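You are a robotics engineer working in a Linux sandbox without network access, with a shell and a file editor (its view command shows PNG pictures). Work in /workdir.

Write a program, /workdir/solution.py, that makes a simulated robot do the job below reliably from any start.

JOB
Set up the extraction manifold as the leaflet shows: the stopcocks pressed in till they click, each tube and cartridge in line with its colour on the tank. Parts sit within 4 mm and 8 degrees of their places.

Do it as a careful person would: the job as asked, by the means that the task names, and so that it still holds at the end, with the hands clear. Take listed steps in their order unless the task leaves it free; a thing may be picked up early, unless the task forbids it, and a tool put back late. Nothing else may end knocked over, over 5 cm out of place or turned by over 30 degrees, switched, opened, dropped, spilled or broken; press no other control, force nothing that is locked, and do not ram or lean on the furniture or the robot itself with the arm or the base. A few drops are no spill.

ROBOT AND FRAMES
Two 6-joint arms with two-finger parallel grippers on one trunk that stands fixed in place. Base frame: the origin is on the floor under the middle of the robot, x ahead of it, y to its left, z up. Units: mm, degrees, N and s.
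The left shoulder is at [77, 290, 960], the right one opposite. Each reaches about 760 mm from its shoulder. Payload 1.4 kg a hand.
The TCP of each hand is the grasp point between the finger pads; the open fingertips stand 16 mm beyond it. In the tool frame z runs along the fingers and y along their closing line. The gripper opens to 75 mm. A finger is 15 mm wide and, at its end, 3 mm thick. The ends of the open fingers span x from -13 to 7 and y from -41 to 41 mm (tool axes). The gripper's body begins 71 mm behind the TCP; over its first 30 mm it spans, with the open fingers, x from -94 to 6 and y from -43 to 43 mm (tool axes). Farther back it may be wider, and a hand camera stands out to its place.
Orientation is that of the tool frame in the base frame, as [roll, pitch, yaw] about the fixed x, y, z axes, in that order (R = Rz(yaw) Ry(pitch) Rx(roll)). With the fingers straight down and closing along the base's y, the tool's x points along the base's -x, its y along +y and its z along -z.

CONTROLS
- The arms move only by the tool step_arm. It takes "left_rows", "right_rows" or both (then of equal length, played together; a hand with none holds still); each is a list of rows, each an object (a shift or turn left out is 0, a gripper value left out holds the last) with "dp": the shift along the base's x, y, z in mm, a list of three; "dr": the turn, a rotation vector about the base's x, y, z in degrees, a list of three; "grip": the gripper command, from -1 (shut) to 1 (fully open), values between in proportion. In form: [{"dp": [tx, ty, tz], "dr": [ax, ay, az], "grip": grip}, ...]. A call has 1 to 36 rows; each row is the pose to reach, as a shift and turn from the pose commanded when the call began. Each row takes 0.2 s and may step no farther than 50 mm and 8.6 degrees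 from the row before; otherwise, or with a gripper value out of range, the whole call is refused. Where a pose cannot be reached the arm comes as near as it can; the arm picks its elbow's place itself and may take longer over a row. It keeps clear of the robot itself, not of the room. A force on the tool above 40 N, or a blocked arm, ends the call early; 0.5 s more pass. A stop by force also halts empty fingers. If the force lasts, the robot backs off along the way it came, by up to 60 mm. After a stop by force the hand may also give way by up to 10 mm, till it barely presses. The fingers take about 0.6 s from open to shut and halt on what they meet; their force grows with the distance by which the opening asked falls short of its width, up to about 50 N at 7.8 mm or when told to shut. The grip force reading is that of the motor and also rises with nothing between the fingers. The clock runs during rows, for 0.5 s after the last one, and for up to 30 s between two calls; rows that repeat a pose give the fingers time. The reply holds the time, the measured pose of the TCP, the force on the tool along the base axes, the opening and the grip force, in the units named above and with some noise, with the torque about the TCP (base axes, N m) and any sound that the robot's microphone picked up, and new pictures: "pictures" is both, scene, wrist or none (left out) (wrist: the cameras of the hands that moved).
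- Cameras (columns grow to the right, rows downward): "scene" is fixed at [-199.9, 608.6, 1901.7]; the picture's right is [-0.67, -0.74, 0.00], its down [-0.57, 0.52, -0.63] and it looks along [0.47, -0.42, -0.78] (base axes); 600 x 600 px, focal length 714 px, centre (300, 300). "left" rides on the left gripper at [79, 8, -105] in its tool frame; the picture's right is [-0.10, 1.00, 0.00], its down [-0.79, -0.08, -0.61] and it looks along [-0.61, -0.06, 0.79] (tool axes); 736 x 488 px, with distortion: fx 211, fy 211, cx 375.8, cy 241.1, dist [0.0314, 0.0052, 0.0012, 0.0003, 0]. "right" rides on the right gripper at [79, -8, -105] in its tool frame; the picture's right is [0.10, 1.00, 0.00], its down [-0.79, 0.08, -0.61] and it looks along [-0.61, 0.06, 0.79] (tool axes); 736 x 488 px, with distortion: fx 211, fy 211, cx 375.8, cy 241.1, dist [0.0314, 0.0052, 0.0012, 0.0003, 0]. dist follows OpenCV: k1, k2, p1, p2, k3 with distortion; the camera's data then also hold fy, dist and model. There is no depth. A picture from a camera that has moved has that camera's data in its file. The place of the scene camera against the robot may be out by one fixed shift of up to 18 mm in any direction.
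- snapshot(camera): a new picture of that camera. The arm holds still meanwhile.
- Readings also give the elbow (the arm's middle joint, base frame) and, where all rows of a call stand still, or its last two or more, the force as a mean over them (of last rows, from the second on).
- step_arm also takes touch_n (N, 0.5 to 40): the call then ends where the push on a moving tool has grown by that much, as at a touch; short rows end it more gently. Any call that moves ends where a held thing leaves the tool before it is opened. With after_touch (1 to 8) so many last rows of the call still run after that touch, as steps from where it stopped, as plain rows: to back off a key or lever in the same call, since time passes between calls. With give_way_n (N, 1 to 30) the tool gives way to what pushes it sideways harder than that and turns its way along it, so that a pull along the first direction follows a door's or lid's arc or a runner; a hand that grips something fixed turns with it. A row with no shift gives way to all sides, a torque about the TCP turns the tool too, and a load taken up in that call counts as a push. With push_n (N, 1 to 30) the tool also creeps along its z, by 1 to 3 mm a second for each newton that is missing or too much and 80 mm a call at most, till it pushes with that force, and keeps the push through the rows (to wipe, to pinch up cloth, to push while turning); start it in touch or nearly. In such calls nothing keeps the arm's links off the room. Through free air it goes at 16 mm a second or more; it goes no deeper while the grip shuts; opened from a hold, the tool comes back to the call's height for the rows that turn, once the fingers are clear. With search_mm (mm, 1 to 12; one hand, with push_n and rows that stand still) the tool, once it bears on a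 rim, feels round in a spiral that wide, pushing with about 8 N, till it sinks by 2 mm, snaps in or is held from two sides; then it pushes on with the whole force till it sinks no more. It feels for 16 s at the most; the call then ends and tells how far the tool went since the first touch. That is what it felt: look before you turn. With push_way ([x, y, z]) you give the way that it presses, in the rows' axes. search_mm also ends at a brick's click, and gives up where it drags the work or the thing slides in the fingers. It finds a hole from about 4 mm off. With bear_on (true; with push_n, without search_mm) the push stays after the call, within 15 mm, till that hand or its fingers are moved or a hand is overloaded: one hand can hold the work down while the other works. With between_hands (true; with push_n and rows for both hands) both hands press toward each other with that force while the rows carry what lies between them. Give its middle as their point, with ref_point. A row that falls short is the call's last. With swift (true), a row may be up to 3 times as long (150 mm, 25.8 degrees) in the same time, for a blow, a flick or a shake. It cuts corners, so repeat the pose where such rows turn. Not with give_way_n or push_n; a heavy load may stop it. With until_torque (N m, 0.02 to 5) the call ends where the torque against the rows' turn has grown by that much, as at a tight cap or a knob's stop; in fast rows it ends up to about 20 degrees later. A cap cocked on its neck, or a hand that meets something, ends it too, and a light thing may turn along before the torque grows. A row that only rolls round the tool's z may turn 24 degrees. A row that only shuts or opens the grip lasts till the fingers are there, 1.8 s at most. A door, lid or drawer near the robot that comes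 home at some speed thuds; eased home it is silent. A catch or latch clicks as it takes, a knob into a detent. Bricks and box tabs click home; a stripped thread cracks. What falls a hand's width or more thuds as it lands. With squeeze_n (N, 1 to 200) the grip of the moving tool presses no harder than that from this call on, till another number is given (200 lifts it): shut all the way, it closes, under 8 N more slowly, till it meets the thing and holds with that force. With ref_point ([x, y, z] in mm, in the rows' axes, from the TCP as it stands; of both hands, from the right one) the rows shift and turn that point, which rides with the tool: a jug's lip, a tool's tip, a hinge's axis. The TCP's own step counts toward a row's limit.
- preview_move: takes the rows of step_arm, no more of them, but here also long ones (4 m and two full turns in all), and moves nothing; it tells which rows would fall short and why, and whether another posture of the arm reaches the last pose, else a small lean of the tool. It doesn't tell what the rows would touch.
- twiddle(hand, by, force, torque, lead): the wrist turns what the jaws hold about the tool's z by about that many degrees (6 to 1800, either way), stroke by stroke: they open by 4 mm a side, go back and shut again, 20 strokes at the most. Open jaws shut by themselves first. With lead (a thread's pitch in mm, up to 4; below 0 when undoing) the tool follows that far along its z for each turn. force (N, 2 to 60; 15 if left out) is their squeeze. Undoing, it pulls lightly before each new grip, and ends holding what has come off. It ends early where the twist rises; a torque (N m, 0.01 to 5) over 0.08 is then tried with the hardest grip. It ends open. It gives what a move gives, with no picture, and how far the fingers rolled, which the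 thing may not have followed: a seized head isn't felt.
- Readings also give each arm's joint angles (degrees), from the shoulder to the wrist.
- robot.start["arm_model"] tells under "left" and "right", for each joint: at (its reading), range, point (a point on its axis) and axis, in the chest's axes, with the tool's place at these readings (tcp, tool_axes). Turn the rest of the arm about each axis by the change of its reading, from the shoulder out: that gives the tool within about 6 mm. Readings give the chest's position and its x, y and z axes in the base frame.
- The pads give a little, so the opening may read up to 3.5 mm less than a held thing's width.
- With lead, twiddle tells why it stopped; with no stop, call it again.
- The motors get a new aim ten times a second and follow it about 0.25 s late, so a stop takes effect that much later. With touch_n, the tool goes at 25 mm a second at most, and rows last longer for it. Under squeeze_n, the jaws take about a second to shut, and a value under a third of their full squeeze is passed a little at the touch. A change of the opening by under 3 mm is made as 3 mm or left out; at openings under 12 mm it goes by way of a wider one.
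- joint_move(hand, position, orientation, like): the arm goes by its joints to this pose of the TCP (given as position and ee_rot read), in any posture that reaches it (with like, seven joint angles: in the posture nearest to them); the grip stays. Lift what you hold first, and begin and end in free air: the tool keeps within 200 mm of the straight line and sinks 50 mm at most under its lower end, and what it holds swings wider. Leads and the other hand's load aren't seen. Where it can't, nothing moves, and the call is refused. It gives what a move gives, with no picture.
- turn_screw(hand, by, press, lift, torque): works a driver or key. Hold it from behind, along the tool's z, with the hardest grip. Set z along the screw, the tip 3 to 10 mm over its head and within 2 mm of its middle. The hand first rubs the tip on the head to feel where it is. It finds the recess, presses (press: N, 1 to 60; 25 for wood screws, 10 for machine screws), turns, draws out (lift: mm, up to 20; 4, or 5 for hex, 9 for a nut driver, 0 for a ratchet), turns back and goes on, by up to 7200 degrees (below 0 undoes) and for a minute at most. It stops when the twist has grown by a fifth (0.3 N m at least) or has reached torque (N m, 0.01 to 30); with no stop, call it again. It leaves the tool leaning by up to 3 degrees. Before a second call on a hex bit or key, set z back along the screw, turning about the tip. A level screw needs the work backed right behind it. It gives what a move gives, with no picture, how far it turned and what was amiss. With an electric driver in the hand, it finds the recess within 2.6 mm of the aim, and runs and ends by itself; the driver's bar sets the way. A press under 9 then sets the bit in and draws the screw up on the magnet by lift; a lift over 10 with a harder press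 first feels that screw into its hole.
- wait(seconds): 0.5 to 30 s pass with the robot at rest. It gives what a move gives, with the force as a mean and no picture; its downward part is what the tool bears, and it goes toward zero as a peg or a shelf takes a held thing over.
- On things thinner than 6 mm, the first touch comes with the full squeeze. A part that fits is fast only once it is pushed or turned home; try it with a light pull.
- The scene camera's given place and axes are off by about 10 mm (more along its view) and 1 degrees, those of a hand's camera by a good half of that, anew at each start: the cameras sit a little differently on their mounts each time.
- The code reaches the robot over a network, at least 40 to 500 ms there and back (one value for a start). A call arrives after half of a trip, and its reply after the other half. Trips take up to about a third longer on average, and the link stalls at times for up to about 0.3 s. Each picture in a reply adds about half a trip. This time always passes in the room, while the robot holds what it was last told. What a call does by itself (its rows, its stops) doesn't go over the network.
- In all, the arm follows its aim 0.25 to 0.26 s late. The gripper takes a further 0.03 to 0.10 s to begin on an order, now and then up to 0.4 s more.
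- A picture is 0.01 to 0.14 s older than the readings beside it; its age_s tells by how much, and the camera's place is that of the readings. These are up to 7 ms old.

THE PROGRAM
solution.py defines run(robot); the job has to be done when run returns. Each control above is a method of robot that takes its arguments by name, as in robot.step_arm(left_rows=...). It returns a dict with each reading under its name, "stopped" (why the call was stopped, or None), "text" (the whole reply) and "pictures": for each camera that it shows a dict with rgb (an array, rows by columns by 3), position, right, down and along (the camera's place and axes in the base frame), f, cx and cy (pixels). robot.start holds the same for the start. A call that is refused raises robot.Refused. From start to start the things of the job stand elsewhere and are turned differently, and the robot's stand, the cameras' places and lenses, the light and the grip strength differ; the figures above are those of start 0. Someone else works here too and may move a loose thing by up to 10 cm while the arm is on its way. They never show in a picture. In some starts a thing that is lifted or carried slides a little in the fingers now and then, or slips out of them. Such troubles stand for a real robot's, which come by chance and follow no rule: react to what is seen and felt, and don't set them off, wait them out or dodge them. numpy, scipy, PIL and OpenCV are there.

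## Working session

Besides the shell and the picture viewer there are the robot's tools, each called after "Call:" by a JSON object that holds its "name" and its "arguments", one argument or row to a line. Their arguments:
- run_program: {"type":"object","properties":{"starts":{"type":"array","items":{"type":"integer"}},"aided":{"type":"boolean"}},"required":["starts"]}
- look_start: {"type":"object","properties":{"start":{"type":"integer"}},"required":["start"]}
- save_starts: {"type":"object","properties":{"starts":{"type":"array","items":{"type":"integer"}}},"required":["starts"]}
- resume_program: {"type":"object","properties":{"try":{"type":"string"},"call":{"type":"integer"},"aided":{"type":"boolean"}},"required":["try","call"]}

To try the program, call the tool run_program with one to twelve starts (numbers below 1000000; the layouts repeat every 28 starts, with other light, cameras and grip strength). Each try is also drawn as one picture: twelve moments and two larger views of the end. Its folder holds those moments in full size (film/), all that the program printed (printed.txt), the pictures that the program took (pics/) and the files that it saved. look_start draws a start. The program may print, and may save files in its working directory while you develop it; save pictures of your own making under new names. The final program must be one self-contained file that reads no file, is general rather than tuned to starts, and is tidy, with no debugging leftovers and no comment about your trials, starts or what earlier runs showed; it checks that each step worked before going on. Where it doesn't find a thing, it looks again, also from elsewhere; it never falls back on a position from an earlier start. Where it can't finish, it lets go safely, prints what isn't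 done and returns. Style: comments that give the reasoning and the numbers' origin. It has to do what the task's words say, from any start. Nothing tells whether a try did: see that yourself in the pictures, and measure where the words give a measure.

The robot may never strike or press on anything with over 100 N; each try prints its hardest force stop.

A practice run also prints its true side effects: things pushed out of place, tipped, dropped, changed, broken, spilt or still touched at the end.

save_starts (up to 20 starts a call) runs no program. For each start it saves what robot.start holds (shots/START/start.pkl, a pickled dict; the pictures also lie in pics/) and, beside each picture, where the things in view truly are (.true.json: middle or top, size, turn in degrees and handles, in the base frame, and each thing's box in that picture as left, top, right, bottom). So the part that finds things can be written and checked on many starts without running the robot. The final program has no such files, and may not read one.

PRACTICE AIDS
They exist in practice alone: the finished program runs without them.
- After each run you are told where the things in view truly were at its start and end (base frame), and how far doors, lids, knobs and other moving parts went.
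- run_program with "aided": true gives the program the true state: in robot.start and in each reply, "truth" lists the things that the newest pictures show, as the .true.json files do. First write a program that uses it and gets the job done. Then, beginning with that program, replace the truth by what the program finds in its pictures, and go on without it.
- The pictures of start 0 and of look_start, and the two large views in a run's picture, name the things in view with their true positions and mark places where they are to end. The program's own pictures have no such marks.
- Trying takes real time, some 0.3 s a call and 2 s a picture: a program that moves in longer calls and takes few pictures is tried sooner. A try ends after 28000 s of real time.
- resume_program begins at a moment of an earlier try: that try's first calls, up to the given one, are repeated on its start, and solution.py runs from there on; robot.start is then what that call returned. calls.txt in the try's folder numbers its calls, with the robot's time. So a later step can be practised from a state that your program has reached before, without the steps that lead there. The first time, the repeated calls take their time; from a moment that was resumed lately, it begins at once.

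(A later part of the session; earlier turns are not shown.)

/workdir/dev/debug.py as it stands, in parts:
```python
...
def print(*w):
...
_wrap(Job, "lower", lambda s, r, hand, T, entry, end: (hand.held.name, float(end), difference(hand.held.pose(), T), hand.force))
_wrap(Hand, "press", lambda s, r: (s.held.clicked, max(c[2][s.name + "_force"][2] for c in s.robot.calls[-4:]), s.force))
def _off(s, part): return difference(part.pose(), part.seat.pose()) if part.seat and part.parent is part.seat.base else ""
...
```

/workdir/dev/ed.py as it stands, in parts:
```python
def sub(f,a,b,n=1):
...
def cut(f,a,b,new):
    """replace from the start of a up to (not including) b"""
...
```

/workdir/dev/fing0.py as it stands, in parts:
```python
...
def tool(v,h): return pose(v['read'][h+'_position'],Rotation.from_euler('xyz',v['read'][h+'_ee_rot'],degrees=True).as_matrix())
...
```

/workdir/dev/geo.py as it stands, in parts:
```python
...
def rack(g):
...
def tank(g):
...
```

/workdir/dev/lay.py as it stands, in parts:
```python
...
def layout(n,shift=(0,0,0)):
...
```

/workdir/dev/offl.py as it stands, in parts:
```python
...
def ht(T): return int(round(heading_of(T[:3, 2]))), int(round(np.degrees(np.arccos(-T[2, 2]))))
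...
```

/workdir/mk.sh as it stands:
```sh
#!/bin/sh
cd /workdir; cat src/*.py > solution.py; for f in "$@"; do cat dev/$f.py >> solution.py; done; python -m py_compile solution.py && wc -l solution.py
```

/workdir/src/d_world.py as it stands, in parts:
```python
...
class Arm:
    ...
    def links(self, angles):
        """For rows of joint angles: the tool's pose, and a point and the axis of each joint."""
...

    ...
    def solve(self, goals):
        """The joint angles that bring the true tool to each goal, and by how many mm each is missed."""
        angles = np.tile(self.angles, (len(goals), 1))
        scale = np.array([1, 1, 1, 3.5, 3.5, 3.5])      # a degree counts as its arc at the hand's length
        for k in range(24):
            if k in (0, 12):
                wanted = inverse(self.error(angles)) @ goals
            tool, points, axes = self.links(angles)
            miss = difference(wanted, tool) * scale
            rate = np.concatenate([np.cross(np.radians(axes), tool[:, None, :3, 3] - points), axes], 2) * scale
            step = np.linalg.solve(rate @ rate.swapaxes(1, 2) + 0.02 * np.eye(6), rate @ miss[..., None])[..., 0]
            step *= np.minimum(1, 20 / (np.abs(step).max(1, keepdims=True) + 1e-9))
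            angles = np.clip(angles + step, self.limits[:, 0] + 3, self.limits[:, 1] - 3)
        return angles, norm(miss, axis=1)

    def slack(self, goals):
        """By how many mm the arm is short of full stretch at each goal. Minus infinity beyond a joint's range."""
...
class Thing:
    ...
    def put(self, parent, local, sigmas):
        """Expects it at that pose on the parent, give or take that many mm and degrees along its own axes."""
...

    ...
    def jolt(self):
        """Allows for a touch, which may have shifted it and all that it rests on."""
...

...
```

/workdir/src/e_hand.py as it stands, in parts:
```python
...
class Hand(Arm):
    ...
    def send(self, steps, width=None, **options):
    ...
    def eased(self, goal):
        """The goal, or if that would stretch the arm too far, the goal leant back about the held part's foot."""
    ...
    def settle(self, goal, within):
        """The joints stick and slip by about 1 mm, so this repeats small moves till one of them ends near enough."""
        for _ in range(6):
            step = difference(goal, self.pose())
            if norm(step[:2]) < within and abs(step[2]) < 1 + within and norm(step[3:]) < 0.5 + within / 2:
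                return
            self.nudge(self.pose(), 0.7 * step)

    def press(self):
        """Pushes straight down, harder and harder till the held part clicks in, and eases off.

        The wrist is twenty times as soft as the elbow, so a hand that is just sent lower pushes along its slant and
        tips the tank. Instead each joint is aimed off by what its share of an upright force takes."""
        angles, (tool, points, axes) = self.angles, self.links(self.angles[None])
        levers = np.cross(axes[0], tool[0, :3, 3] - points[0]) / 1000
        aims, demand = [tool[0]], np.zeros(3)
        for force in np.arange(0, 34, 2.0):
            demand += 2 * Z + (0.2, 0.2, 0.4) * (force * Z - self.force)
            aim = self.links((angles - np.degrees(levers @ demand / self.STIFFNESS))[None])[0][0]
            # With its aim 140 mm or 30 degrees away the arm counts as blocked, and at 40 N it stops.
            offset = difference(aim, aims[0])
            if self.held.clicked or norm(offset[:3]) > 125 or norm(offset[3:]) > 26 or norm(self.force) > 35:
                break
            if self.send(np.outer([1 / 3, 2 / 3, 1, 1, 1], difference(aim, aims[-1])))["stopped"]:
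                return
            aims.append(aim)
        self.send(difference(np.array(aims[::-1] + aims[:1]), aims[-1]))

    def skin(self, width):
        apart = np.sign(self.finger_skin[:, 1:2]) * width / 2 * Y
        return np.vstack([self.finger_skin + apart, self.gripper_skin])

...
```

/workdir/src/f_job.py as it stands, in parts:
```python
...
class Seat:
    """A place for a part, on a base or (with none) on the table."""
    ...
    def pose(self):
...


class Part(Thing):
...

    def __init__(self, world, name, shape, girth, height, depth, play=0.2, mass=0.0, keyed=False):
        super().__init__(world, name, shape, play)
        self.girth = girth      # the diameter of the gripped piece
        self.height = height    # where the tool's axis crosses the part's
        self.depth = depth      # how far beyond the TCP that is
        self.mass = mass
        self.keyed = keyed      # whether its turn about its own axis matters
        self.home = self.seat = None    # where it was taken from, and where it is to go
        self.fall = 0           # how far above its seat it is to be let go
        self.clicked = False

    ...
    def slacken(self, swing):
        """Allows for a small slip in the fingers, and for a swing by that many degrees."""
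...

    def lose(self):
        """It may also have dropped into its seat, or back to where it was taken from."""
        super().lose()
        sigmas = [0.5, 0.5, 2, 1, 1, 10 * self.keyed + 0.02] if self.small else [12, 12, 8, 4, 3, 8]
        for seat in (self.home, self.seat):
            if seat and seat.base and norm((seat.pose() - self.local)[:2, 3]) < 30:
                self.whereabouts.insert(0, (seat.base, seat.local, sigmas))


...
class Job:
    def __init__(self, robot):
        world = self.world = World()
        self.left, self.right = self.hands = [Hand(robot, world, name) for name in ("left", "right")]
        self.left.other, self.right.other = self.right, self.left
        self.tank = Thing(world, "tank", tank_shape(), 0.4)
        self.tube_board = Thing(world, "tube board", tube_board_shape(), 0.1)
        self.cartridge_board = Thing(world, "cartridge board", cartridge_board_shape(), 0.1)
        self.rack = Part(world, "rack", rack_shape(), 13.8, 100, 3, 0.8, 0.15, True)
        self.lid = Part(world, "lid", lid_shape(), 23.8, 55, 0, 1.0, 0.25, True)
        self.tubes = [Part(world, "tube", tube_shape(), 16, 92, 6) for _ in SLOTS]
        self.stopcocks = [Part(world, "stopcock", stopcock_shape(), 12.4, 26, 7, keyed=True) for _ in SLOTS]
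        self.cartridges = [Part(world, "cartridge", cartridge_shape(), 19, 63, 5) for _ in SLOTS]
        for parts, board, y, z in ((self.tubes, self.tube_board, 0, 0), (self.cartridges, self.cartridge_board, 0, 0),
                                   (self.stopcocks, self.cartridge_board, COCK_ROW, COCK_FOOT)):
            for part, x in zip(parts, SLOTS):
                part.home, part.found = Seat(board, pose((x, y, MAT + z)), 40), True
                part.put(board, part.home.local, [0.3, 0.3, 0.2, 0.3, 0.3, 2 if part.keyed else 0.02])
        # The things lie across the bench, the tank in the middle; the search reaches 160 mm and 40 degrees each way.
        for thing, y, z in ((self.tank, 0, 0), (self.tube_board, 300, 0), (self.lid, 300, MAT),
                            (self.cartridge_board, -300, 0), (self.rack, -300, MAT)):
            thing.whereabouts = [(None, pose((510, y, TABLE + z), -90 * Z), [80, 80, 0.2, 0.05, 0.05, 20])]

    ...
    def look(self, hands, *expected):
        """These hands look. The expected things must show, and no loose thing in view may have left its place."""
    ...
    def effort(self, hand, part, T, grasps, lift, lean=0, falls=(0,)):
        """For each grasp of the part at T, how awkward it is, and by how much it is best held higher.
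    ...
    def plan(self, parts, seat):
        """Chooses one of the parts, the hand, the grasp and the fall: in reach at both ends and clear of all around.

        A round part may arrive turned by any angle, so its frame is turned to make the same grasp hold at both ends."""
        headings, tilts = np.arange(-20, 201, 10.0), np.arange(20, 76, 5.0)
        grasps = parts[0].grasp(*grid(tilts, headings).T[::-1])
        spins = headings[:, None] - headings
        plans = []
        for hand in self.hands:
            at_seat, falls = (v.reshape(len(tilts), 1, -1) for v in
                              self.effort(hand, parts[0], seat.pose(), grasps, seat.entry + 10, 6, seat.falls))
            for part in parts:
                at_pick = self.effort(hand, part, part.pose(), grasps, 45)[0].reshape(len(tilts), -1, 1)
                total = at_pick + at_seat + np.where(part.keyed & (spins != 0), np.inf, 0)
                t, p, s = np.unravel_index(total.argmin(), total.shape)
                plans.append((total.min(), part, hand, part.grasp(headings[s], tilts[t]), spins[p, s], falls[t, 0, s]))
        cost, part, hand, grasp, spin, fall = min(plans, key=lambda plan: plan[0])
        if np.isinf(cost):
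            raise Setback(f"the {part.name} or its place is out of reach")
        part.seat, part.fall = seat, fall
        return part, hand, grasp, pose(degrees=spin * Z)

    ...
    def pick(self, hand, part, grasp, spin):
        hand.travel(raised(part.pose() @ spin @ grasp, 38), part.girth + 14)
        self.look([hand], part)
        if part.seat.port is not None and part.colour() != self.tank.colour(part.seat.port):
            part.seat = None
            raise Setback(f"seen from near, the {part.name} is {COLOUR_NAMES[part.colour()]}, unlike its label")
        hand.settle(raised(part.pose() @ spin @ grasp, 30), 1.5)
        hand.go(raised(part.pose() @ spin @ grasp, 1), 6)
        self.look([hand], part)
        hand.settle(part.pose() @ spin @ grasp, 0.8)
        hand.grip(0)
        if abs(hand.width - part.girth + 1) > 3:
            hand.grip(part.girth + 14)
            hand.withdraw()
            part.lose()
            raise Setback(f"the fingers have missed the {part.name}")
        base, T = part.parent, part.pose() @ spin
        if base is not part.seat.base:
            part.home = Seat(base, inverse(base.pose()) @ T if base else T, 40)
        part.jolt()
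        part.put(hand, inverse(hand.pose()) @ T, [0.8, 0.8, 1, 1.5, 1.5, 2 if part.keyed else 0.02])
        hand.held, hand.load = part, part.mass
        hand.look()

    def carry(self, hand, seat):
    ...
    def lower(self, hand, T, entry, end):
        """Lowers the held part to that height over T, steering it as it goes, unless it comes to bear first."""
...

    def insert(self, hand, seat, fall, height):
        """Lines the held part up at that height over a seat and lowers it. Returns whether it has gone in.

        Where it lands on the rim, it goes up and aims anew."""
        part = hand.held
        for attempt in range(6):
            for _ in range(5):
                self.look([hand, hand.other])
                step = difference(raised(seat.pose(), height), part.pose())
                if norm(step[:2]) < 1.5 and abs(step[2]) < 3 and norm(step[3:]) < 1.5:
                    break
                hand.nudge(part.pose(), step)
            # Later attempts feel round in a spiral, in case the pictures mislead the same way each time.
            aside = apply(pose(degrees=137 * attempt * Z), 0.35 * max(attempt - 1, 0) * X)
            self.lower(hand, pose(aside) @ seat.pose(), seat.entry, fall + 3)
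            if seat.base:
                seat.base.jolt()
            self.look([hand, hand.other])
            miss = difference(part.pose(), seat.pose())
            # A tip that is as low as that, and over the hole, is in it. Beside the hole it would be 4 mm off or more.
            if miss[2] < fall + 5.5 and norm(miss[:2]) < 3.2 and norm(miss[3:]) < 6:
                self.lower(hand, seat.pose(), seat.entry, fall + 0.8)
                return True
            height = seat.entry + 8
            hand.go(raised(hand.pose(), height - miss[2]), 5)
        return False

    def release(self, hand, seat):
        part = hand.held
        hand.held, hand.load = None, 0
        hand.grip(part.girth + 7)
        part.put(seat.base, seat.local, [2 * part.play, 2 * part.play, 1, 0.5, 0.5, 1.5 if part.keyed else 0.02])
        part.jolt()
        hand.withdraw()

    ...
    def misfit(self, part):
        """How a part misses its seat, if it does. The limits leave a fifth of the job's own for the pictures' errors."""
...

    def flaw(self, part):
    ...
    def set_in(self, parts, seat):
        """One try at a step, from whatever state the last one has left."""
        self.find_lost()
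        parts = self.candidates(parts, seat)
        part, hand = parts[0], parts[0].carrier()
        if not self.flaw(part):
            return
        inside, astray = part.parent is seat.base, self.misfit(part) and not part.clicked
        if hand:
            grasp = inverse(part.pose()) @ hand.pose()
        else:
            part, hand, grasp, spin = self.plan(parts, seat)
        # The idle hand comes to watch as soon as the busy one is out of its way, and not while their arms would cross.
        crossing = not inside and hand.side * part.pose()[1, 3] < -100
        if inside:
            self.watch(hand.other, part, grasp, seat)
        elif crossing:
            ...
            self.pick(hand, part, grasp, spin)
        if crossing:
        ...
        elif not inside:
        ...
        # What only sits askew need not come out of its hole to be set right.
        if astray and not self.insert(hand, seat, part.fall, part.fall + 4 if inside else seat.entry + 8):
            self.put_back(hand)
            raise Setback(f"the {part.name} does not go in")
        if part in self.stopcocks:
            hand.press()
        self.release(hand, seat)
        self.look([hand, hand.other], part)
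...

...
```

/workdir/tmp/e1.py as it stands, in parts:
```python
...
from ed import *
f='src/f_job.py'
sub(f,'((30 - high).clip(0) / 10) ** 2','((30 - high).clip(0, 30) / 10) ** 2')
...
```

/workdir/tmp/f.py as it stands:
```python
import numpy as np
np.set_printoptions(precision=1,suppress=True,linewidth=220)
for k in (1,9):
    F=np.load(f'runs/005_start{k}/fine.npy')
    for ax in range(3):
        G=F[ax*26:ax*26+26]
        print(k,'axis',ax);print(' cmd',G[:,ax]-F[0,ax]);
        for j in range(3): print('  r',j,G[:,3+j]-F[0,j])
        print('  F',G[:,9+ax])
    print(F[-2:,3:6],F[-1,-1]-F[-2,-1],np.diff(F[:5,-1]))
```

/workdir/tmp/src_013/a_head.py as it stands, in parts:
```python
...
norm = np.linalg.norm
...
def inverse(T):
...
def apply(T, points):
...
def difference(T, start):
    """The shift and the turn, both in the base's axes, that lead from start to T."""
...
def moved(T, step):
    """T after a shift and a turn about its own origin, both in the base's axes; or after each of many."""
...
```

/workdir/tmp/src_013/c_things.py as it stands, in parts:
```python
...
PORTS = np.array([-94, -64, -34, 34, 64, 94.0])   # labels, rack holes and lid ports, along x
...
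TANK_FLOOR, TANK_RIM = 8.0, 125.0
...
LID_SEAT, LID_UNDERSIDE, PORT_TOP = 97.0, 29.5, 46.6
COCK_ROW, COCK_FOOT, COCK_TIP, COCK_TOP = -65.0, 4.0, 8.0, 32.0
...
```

```bash
cd /workdir && cp -r src tmp/src_016 && python - <<'E'
import sys; sys.path.insert(0,'dev')
from ed import *
H='src/e_hand.py'; J='src/f_job.py'; W='src/d_world.py'
cut(H,'    def press(self):','    def skin(self, width):','''    def press(self, most):
        """Pushes straight down, harder and harder till the held part clicks in or that force is reached, and eases off.

        The wrist is twenty times as soft as the elbow, so a hand that is just sent lower pushes along its slant and
        tips the tank. Instead each joint is aimed off by what its share of an upright force takes."""
        angles, (tool, points, axes) = self.angles, self.links(self.angles[None])
        give = np.degrees(np.cross(axes[0], tool[0, :3, 3] - points[0]) / 1000 / self.STIFFNESS[:, None])
        offsets, demand = [np.zeros(6)], np.zeros(3)
        for force in np.arange(0, most, 2.0):
            demand += 2 * Z + (0.2, 0.2, 0.4) * (force * Z - self.force)
            offset = difference(self.links((angles - give @ demand)[None])[0][0], tool[0])
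            # With its aim 140 mm or 30 degrees away the arm counts as blocked, and at 40 N it stops.
            share = max(norm(offset[:3]) / 130, norm(offset[3:]) / 28, 1)
            step = difference(moved(tool[0], offset / share), moved(tool[0], offsets[-1]))
            if self.send(np.outer([1 / 3, 2 / 3, 1, 1, 1], step))["stopped"]:
                return
            offsets.append(offset / share)
            if self.held.clicked or share > 1 or norm(self.force) > 34:
                break
        self.send(difference(moved(tool[0], offsets[::-1] + offsets[:1]), moved(tool[0], offsets[-1])))

''')
sub(H,'''        for _ in range(6):
            step = difference(goal, self.pose())''','''        for _ in range(6):
            step = difference(self.eased(goal), self.pose())''')
sub(W,'''            angles = np.clip(angles + step, self.limits[:, 0] + 3, self.limits[:, 1] - 3)''','''            # Ten degrees are kept spare at each joint's ends, for steering and for a part that has swung in the fingers.
            angles = np.clip(angles + step, self.limits[:, 0] + 10, self.limits[:, 1] - 10)''')
sub(J,'play=0.2, mass=0.0, keyed=False):','play=0.2, mass=0.0, twist=0.02):')
sub(J,'''        self.keyed = keyed      # whether its turn about its own axis matters
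''','''        self.twist = twist      # by how many degrees the fingers may turn it as they close or open
        self.keyed = twist > 1  # whether that turn shows, and so matters
''')
sub(J,'sigmas = [0.5, 0.5, 2, 1, 1, 10 * self.keyed + 0.02]','sigmas = [0.5, 0.5, 2, 1, 1, self.twist]')
sub(J,'0.8, 0.15, True)','0.8, 0.15, 2)'); sub(J,'1.0, 0.25, True)','1.0, 0.25, 2)'); sub(J,'26, 7, keyed=True)','26, 7, twist=12)')
sub(J,'0.3, 0.3, 2 if part.keyed else 0.02])','0.3, 0.3, min(part.twist, 2)])')
sub(J,'''        part.put(hand, inverse(hand.pose()) @ T, [0.8, 0.8, 1, 1.5, 1.5, 2 if part.keyed else 0.02])
        hand.held, hand.load = part, part.mass
        hand.look()
''','''        part.put(hand, inverse(hand.pose()) @ T, [0.8, 0.8, 1, 1.5, 1.5, part.twist])
        hand.look()
        hand.held, hand.load = part, part.mass
''')
sub(J,'0.5, 0.5, 1.5 if part.keyed else 0.02])','0.5, 0.5, 1 if part.clicked else part.twist])')
sub(J,'''            aside = apply(pose(degrees=137 * attempt * Z), 0.35 * max(attempt - 1, 0) * X)
            self.lower(hand, pose(aside) @ seat.pose(), seat.entry, fall + 3)
            if seat.base:
                seat.base.jolt()
            self.look([hand, hand.other])
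            miss = difference(part.pose(), seat.pose())
''','''            aside = apply(pose(degrees=137 * attempt * Z), 0.5 * max(attempt - 1, 0) * X)
            self.lower(hand, pose(aside) @ seat.pose(), seat.entry, fall + 3)
            miss = self.gauge(hand, seat)
            # A tip has but 0.35 mm of play. The funnel round its hole guides it in once the push outdoes the joints' friction.
            if 5.5 <= miss[2] < seat.entry + 2 < 12 and norm(miss[:2]) < 3.2:
                hand.press(10)
                part.slacken(3)
                miss = self.gauge(hand, seat)
''')
sub(J,'''    def insert(self, hand, seat, fall, height):''','''    def gauge(self, hand, seat):
        """Where the held part is against a seat that it may just have touched."""
        if seat.base:
            seat.base.jolt()
        self.look([hand, hand.other])
        return difference(hand.held.pose(), seat.pose())

    def insert(self, hand, seat, fall, height):''')
sub(J,'''        if not self.flaw(part):
            return
        inside, astray = part.parent is seat.base, self.misfit(part) and not part.clicked
''','''        # What has clicked in can be neither shifted nor turned.
        if not self.flaw(part) or part.clicked and not hand:
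            return
        inside = part.parent is seat.base
''')
sub(J,'''        if astray and not self.insert(''','''        if not part.clicked and not self.insert(''')
sub(J,'''        if part in self.stopcocks:
            hand.press()
''','''        if part in self.stopcocks and not part.clicked:
            hand.press(36)
''')
sub(J,'''            for part in parts:
                at_pick = self.effort(hand, part, part.pose(), grasps, 45)[0].reshape(len(tilts), -1, 1)
                total = at_pick + at_seat + np.where(part.keyed & (spins != 0), np.inf, 0)
''','''            for part in parts:
                # The steeper the hand, the harder it can press: 25 N at 45 degrees, 35 N at 30. A second press needs that.
                again = part in self.stopcocks and part.parent is seat.base
                at_pick = self.effort(hand, part, part.pose(), grasps, 15 if again else 45)[0].reshape(len(tilts), -1, 1)
                total = at_pick + at_seat + again * tilts[:, None, None] + np.where(part.keyed & (spins != 0), np.inf, 0)
''')
sub('dev/debug.py','lambda s, r: (s.held.clicked,','lambda s, r, most: (s.held.clicked if most > 20 else "feel",')
E
cd dev; cat > t23.py <<'E'
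from lay import *
# the plan of a second press, and its give in mm of aim per N
for n in map(int,sys.argv[1:]):
    job,cols=layout(n); job.lid.put(job.tank,pose(LID_SEAT*Z),[.1]*6); job.rack.put(job.tank,pose(TANK_FLOOR*Z),[.1]*6); out=[]
    for x,part in zip(PORTS,job.stopcocks):
        seat=Seat(job.lid,pose((x,0,PORT_TOP-COCK_TIP)),COCK_TIP); part.put(job.lid,seat.local,[.1]*6)
        try: _,h,g,spin=job.plan([part],seat)
        except Setback: out.append('FAIL'); continue
        P=(seat.pose()@g)[None]; ang=h.solve(P)[0]; tool,pts,axes=h.links(ang)
        give=np.degrees(np.cross(axes[0],tool[0,:3,3]-pts[0])/1000/h.STIFFNESS[:,None])
        off=difference(h.links(ang-give@Z*20)[0][0],tool[0])/20
        out.append('%s%d,%d %.1f s%.0f'%(h.name[0],*ht(g),max(norm(off[:3]),norm(off[3:])*130/28),h.slack(P)[0]))
    print(n,' | '.join(out),flush=True)
E
export OMP_NUM_THREADS=1 OPENBLAS_NUM_THREADS=1; (python t19.py 2 6 12 20 9 17 > ../tmp/o1.txt 2>&1 &); python t23.py 20 2 6 15 16 18 27 4; sleep 200; cat ../tmp/o1.txt
```

```text
20 l100,35 3.7 s42 | l90,35 3.7 s45 | l90,35 3.7 s47 | l80,35 3.7 s44 | r150,35 3.7 s46 | r140,30 3.1 s47
2 l80,25 2.5 s42 | l70,30 3.1 s57 | l70,30 3.1 s49 | l70,35 3.7 s47 | l70,40 4.2 s56 | r120,35 3.7 s37
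6 l80,30 3.1 s49 | l80,30 3.1 s42 | l80,35 3.7 s56 | l70,40 4.3 s55 | r120,40 4.3 s47 | r120,35 3.7 s41
15 l70,30 3.1 s52 | l70,30 3.1 s43 | l70,35 3.7 s55 | l70,40 4.2 s49 | r120,35 3.7 s39 | r120,35 3.7 s52
16 l50,20 1.9 s57 | l50,20 1.9 s40 | l50,25 2.5 s44 | l40,35 3.7 s43 | r100,40 4.3 s40 | r100,40 4.3 s45
18 l80,30 3.1 s51 | l70,30 3.1 s43 | l70,35 3.7 s56 | l70,40 4.2 s51 | r120,35 3.7 s38 | r120,35 3.7 s53
27 l70,25 2.5 s52 | l70,25 2.5 s42 | l70,30 3.1 s51 | l70,35 3.6 s39 | r120,40 4.3 s46 | r110,35 3.7 s36
4 l60,20 1.9 s59 | l50,20 1.9 s43 | l70,25 2.4 s46 | r110,30 3.1 s44 | r110,30 3.1 s55 | r110,25 2.5 s41
 2 rR120,45 r3 s-1 f3 | t5L30,45 r2 s41 f6 | t2L90,40 r6 s38/13 | t1L100,45 r2 s113 f6 | s0L60,30 r6 s43 | s1L70,40 r6 s39 | s4R110,55 r5 s31 | s5R100,40 r6 s43 | c5R140,70 r7 s37 | c2R150,70 r6 s49 | c3R150,65 r6 s49 
 6 rR100,55 r2 s23 f3 | t5L30,50 r2 s45 f6 | t2L90,45 r4 s45 | t1L100,45 r2 s99 f6 | s0L50,35 r6 s43 | s1L70,50 r6 s42 | s2R110,55 r5 s34 | s5R100,40 r6 s46 | c2R140,70 r7 s40 | c5R150,70 r6 s52 | c3R150,65 r6 s52 
12 rR100,55 r2 s26 f3 | t5L30,45 r2 s41 f6 | t2L80,40 r4 s43 | t1L100,45 r2 s114 f6 | s0L60,30 r6 s45 | s1L70,40 r6 s39 | s5R110,55 r5 s37 | s4R100,40 r6 s45 | c5R130,70 r7 s42 | c2R150,70 r6 s51 | c3R150,65 r6 s50 
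20 rR170,55 r4 s40 f3 | t2L80,45 r2 s75 f6 | t5L90,40 r6 s58 | t1L100,45 r2 s81 f6 | s0L70,40 r6 s42 | s1L70,40 r6 s40 | s2L70,50 r6 s40 | s5R120,35 r6 s52 | c2L100,65 r7 s46 | c5R160,70 r7 s52 | c3R160,60 r7 s40 
 9 rR160,50 r4 s37 f3 | t5L80,45 r2 s80 f6 | t2L80,35 r6 s45 | t1L100,45 r2 s102 f6 | s0L60,35 r6 s41 | s1R130,60 r5 s44 | s2R120,55 r4 s40 | s5R120,30 r6 s43 | c5R150,70 r7 s44 | c2R160,65 r7 s47 | c3R160,60 r7 s51 
```

```bash
cd /workdir && grep "\* plan rack" runs/016_start*/log.txt | cut -c1-150; sed -i 's/again \* tilts\[:, None, None\]/3 * again * tilts[:, None, None]/' src/f_job.py; cd dev; export OMP_NUM_THREADS=1 OPENBLAS_NUM_THREADS=1; tail -2 ../tmp/o1.txt; python t23.py 20 2 6 15 16 18 27
```

```text
runs/016_start30/log.txt:21 * plan rack 7 right (120, 45) spin 0.0 fall 3 room [8. 3.] slack [164.1   2.7]
runs/016_start48/log.txt:23 * plan rack 7 right (160, 50) spin 0.0 fall 3 room [8.  3.8] slack [104.3  30.5]
runs/016_start53/log.txt:20 * plan rack 7 right (110, 45) spin 0.0 fall 3 room [8.  3.6] slack [131.7  37.6]
17 rR110,50 r2 s22 f3 | t5L30,45 r2 s47 f6 | t2L70,35 r5 s39/14 | t1L100,45 r2 s118 f6 | s0L60,40 r6 s52 | s1L70,50 r6 s50 | s2R110,55 r5 s38 | s5R110,35 r6 s44 | c5R140,70 r7 s47 | c2R150,65 r6 s46 | c3R150,60 r6 s46 
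56s
20 l100,35 3.7 s42 | l90,35 3.7 s45 | l90,30 3.1 s25 | l80,35 3.7 s44 | r150,30 3.1 s24 | r150,25 2.5 s25
2 l80,25 2.5 s42 | l80,25 2.5 s35 | l70,25 2.5 s27 | l70,30 3.1 s25 | l70,35 3.7 s34 | r120,35 3.7 s37
6 l80,25 2.5 s27 | l80,30 3.1 s42 | l70,30 3.1 s35 | l70,35 3.7 s34 | r120,35 3.7 s25 | r120,35 3.7 s41
15 l70,25 2.5 s30 | l70,30 3.1 s43 | l70,30 3.1 s34 | l70,35 3.7 s27 | r120,35 3.7 s39 | r120,30 3.1 s30
16 l50,20 1.9 s57 | l50,20 1.9 s40 | l50,25 2.5 s44 | l40,35 3.7 s43 | r100,40 4.3 s40 | r100,35 3.7 s24
18 l80,25 2.5 s29 | l70,30 3.1 s43 | l70,30 3.1 s34 | l70,35 3.7 s29 | r120,35 3.7 s38 | r120,30 3.1 s31
27 l70,20 1.9 s31 | l70,25 2.5 s42 | l70,25 2.5 s29 | l70,35 3.6 s39 | r120,35 3.7 s24 | r110,35 3.7 s36
```

```bash
cd /workdir && ./mk.sh debug
```

```text
1584 solution.py
```

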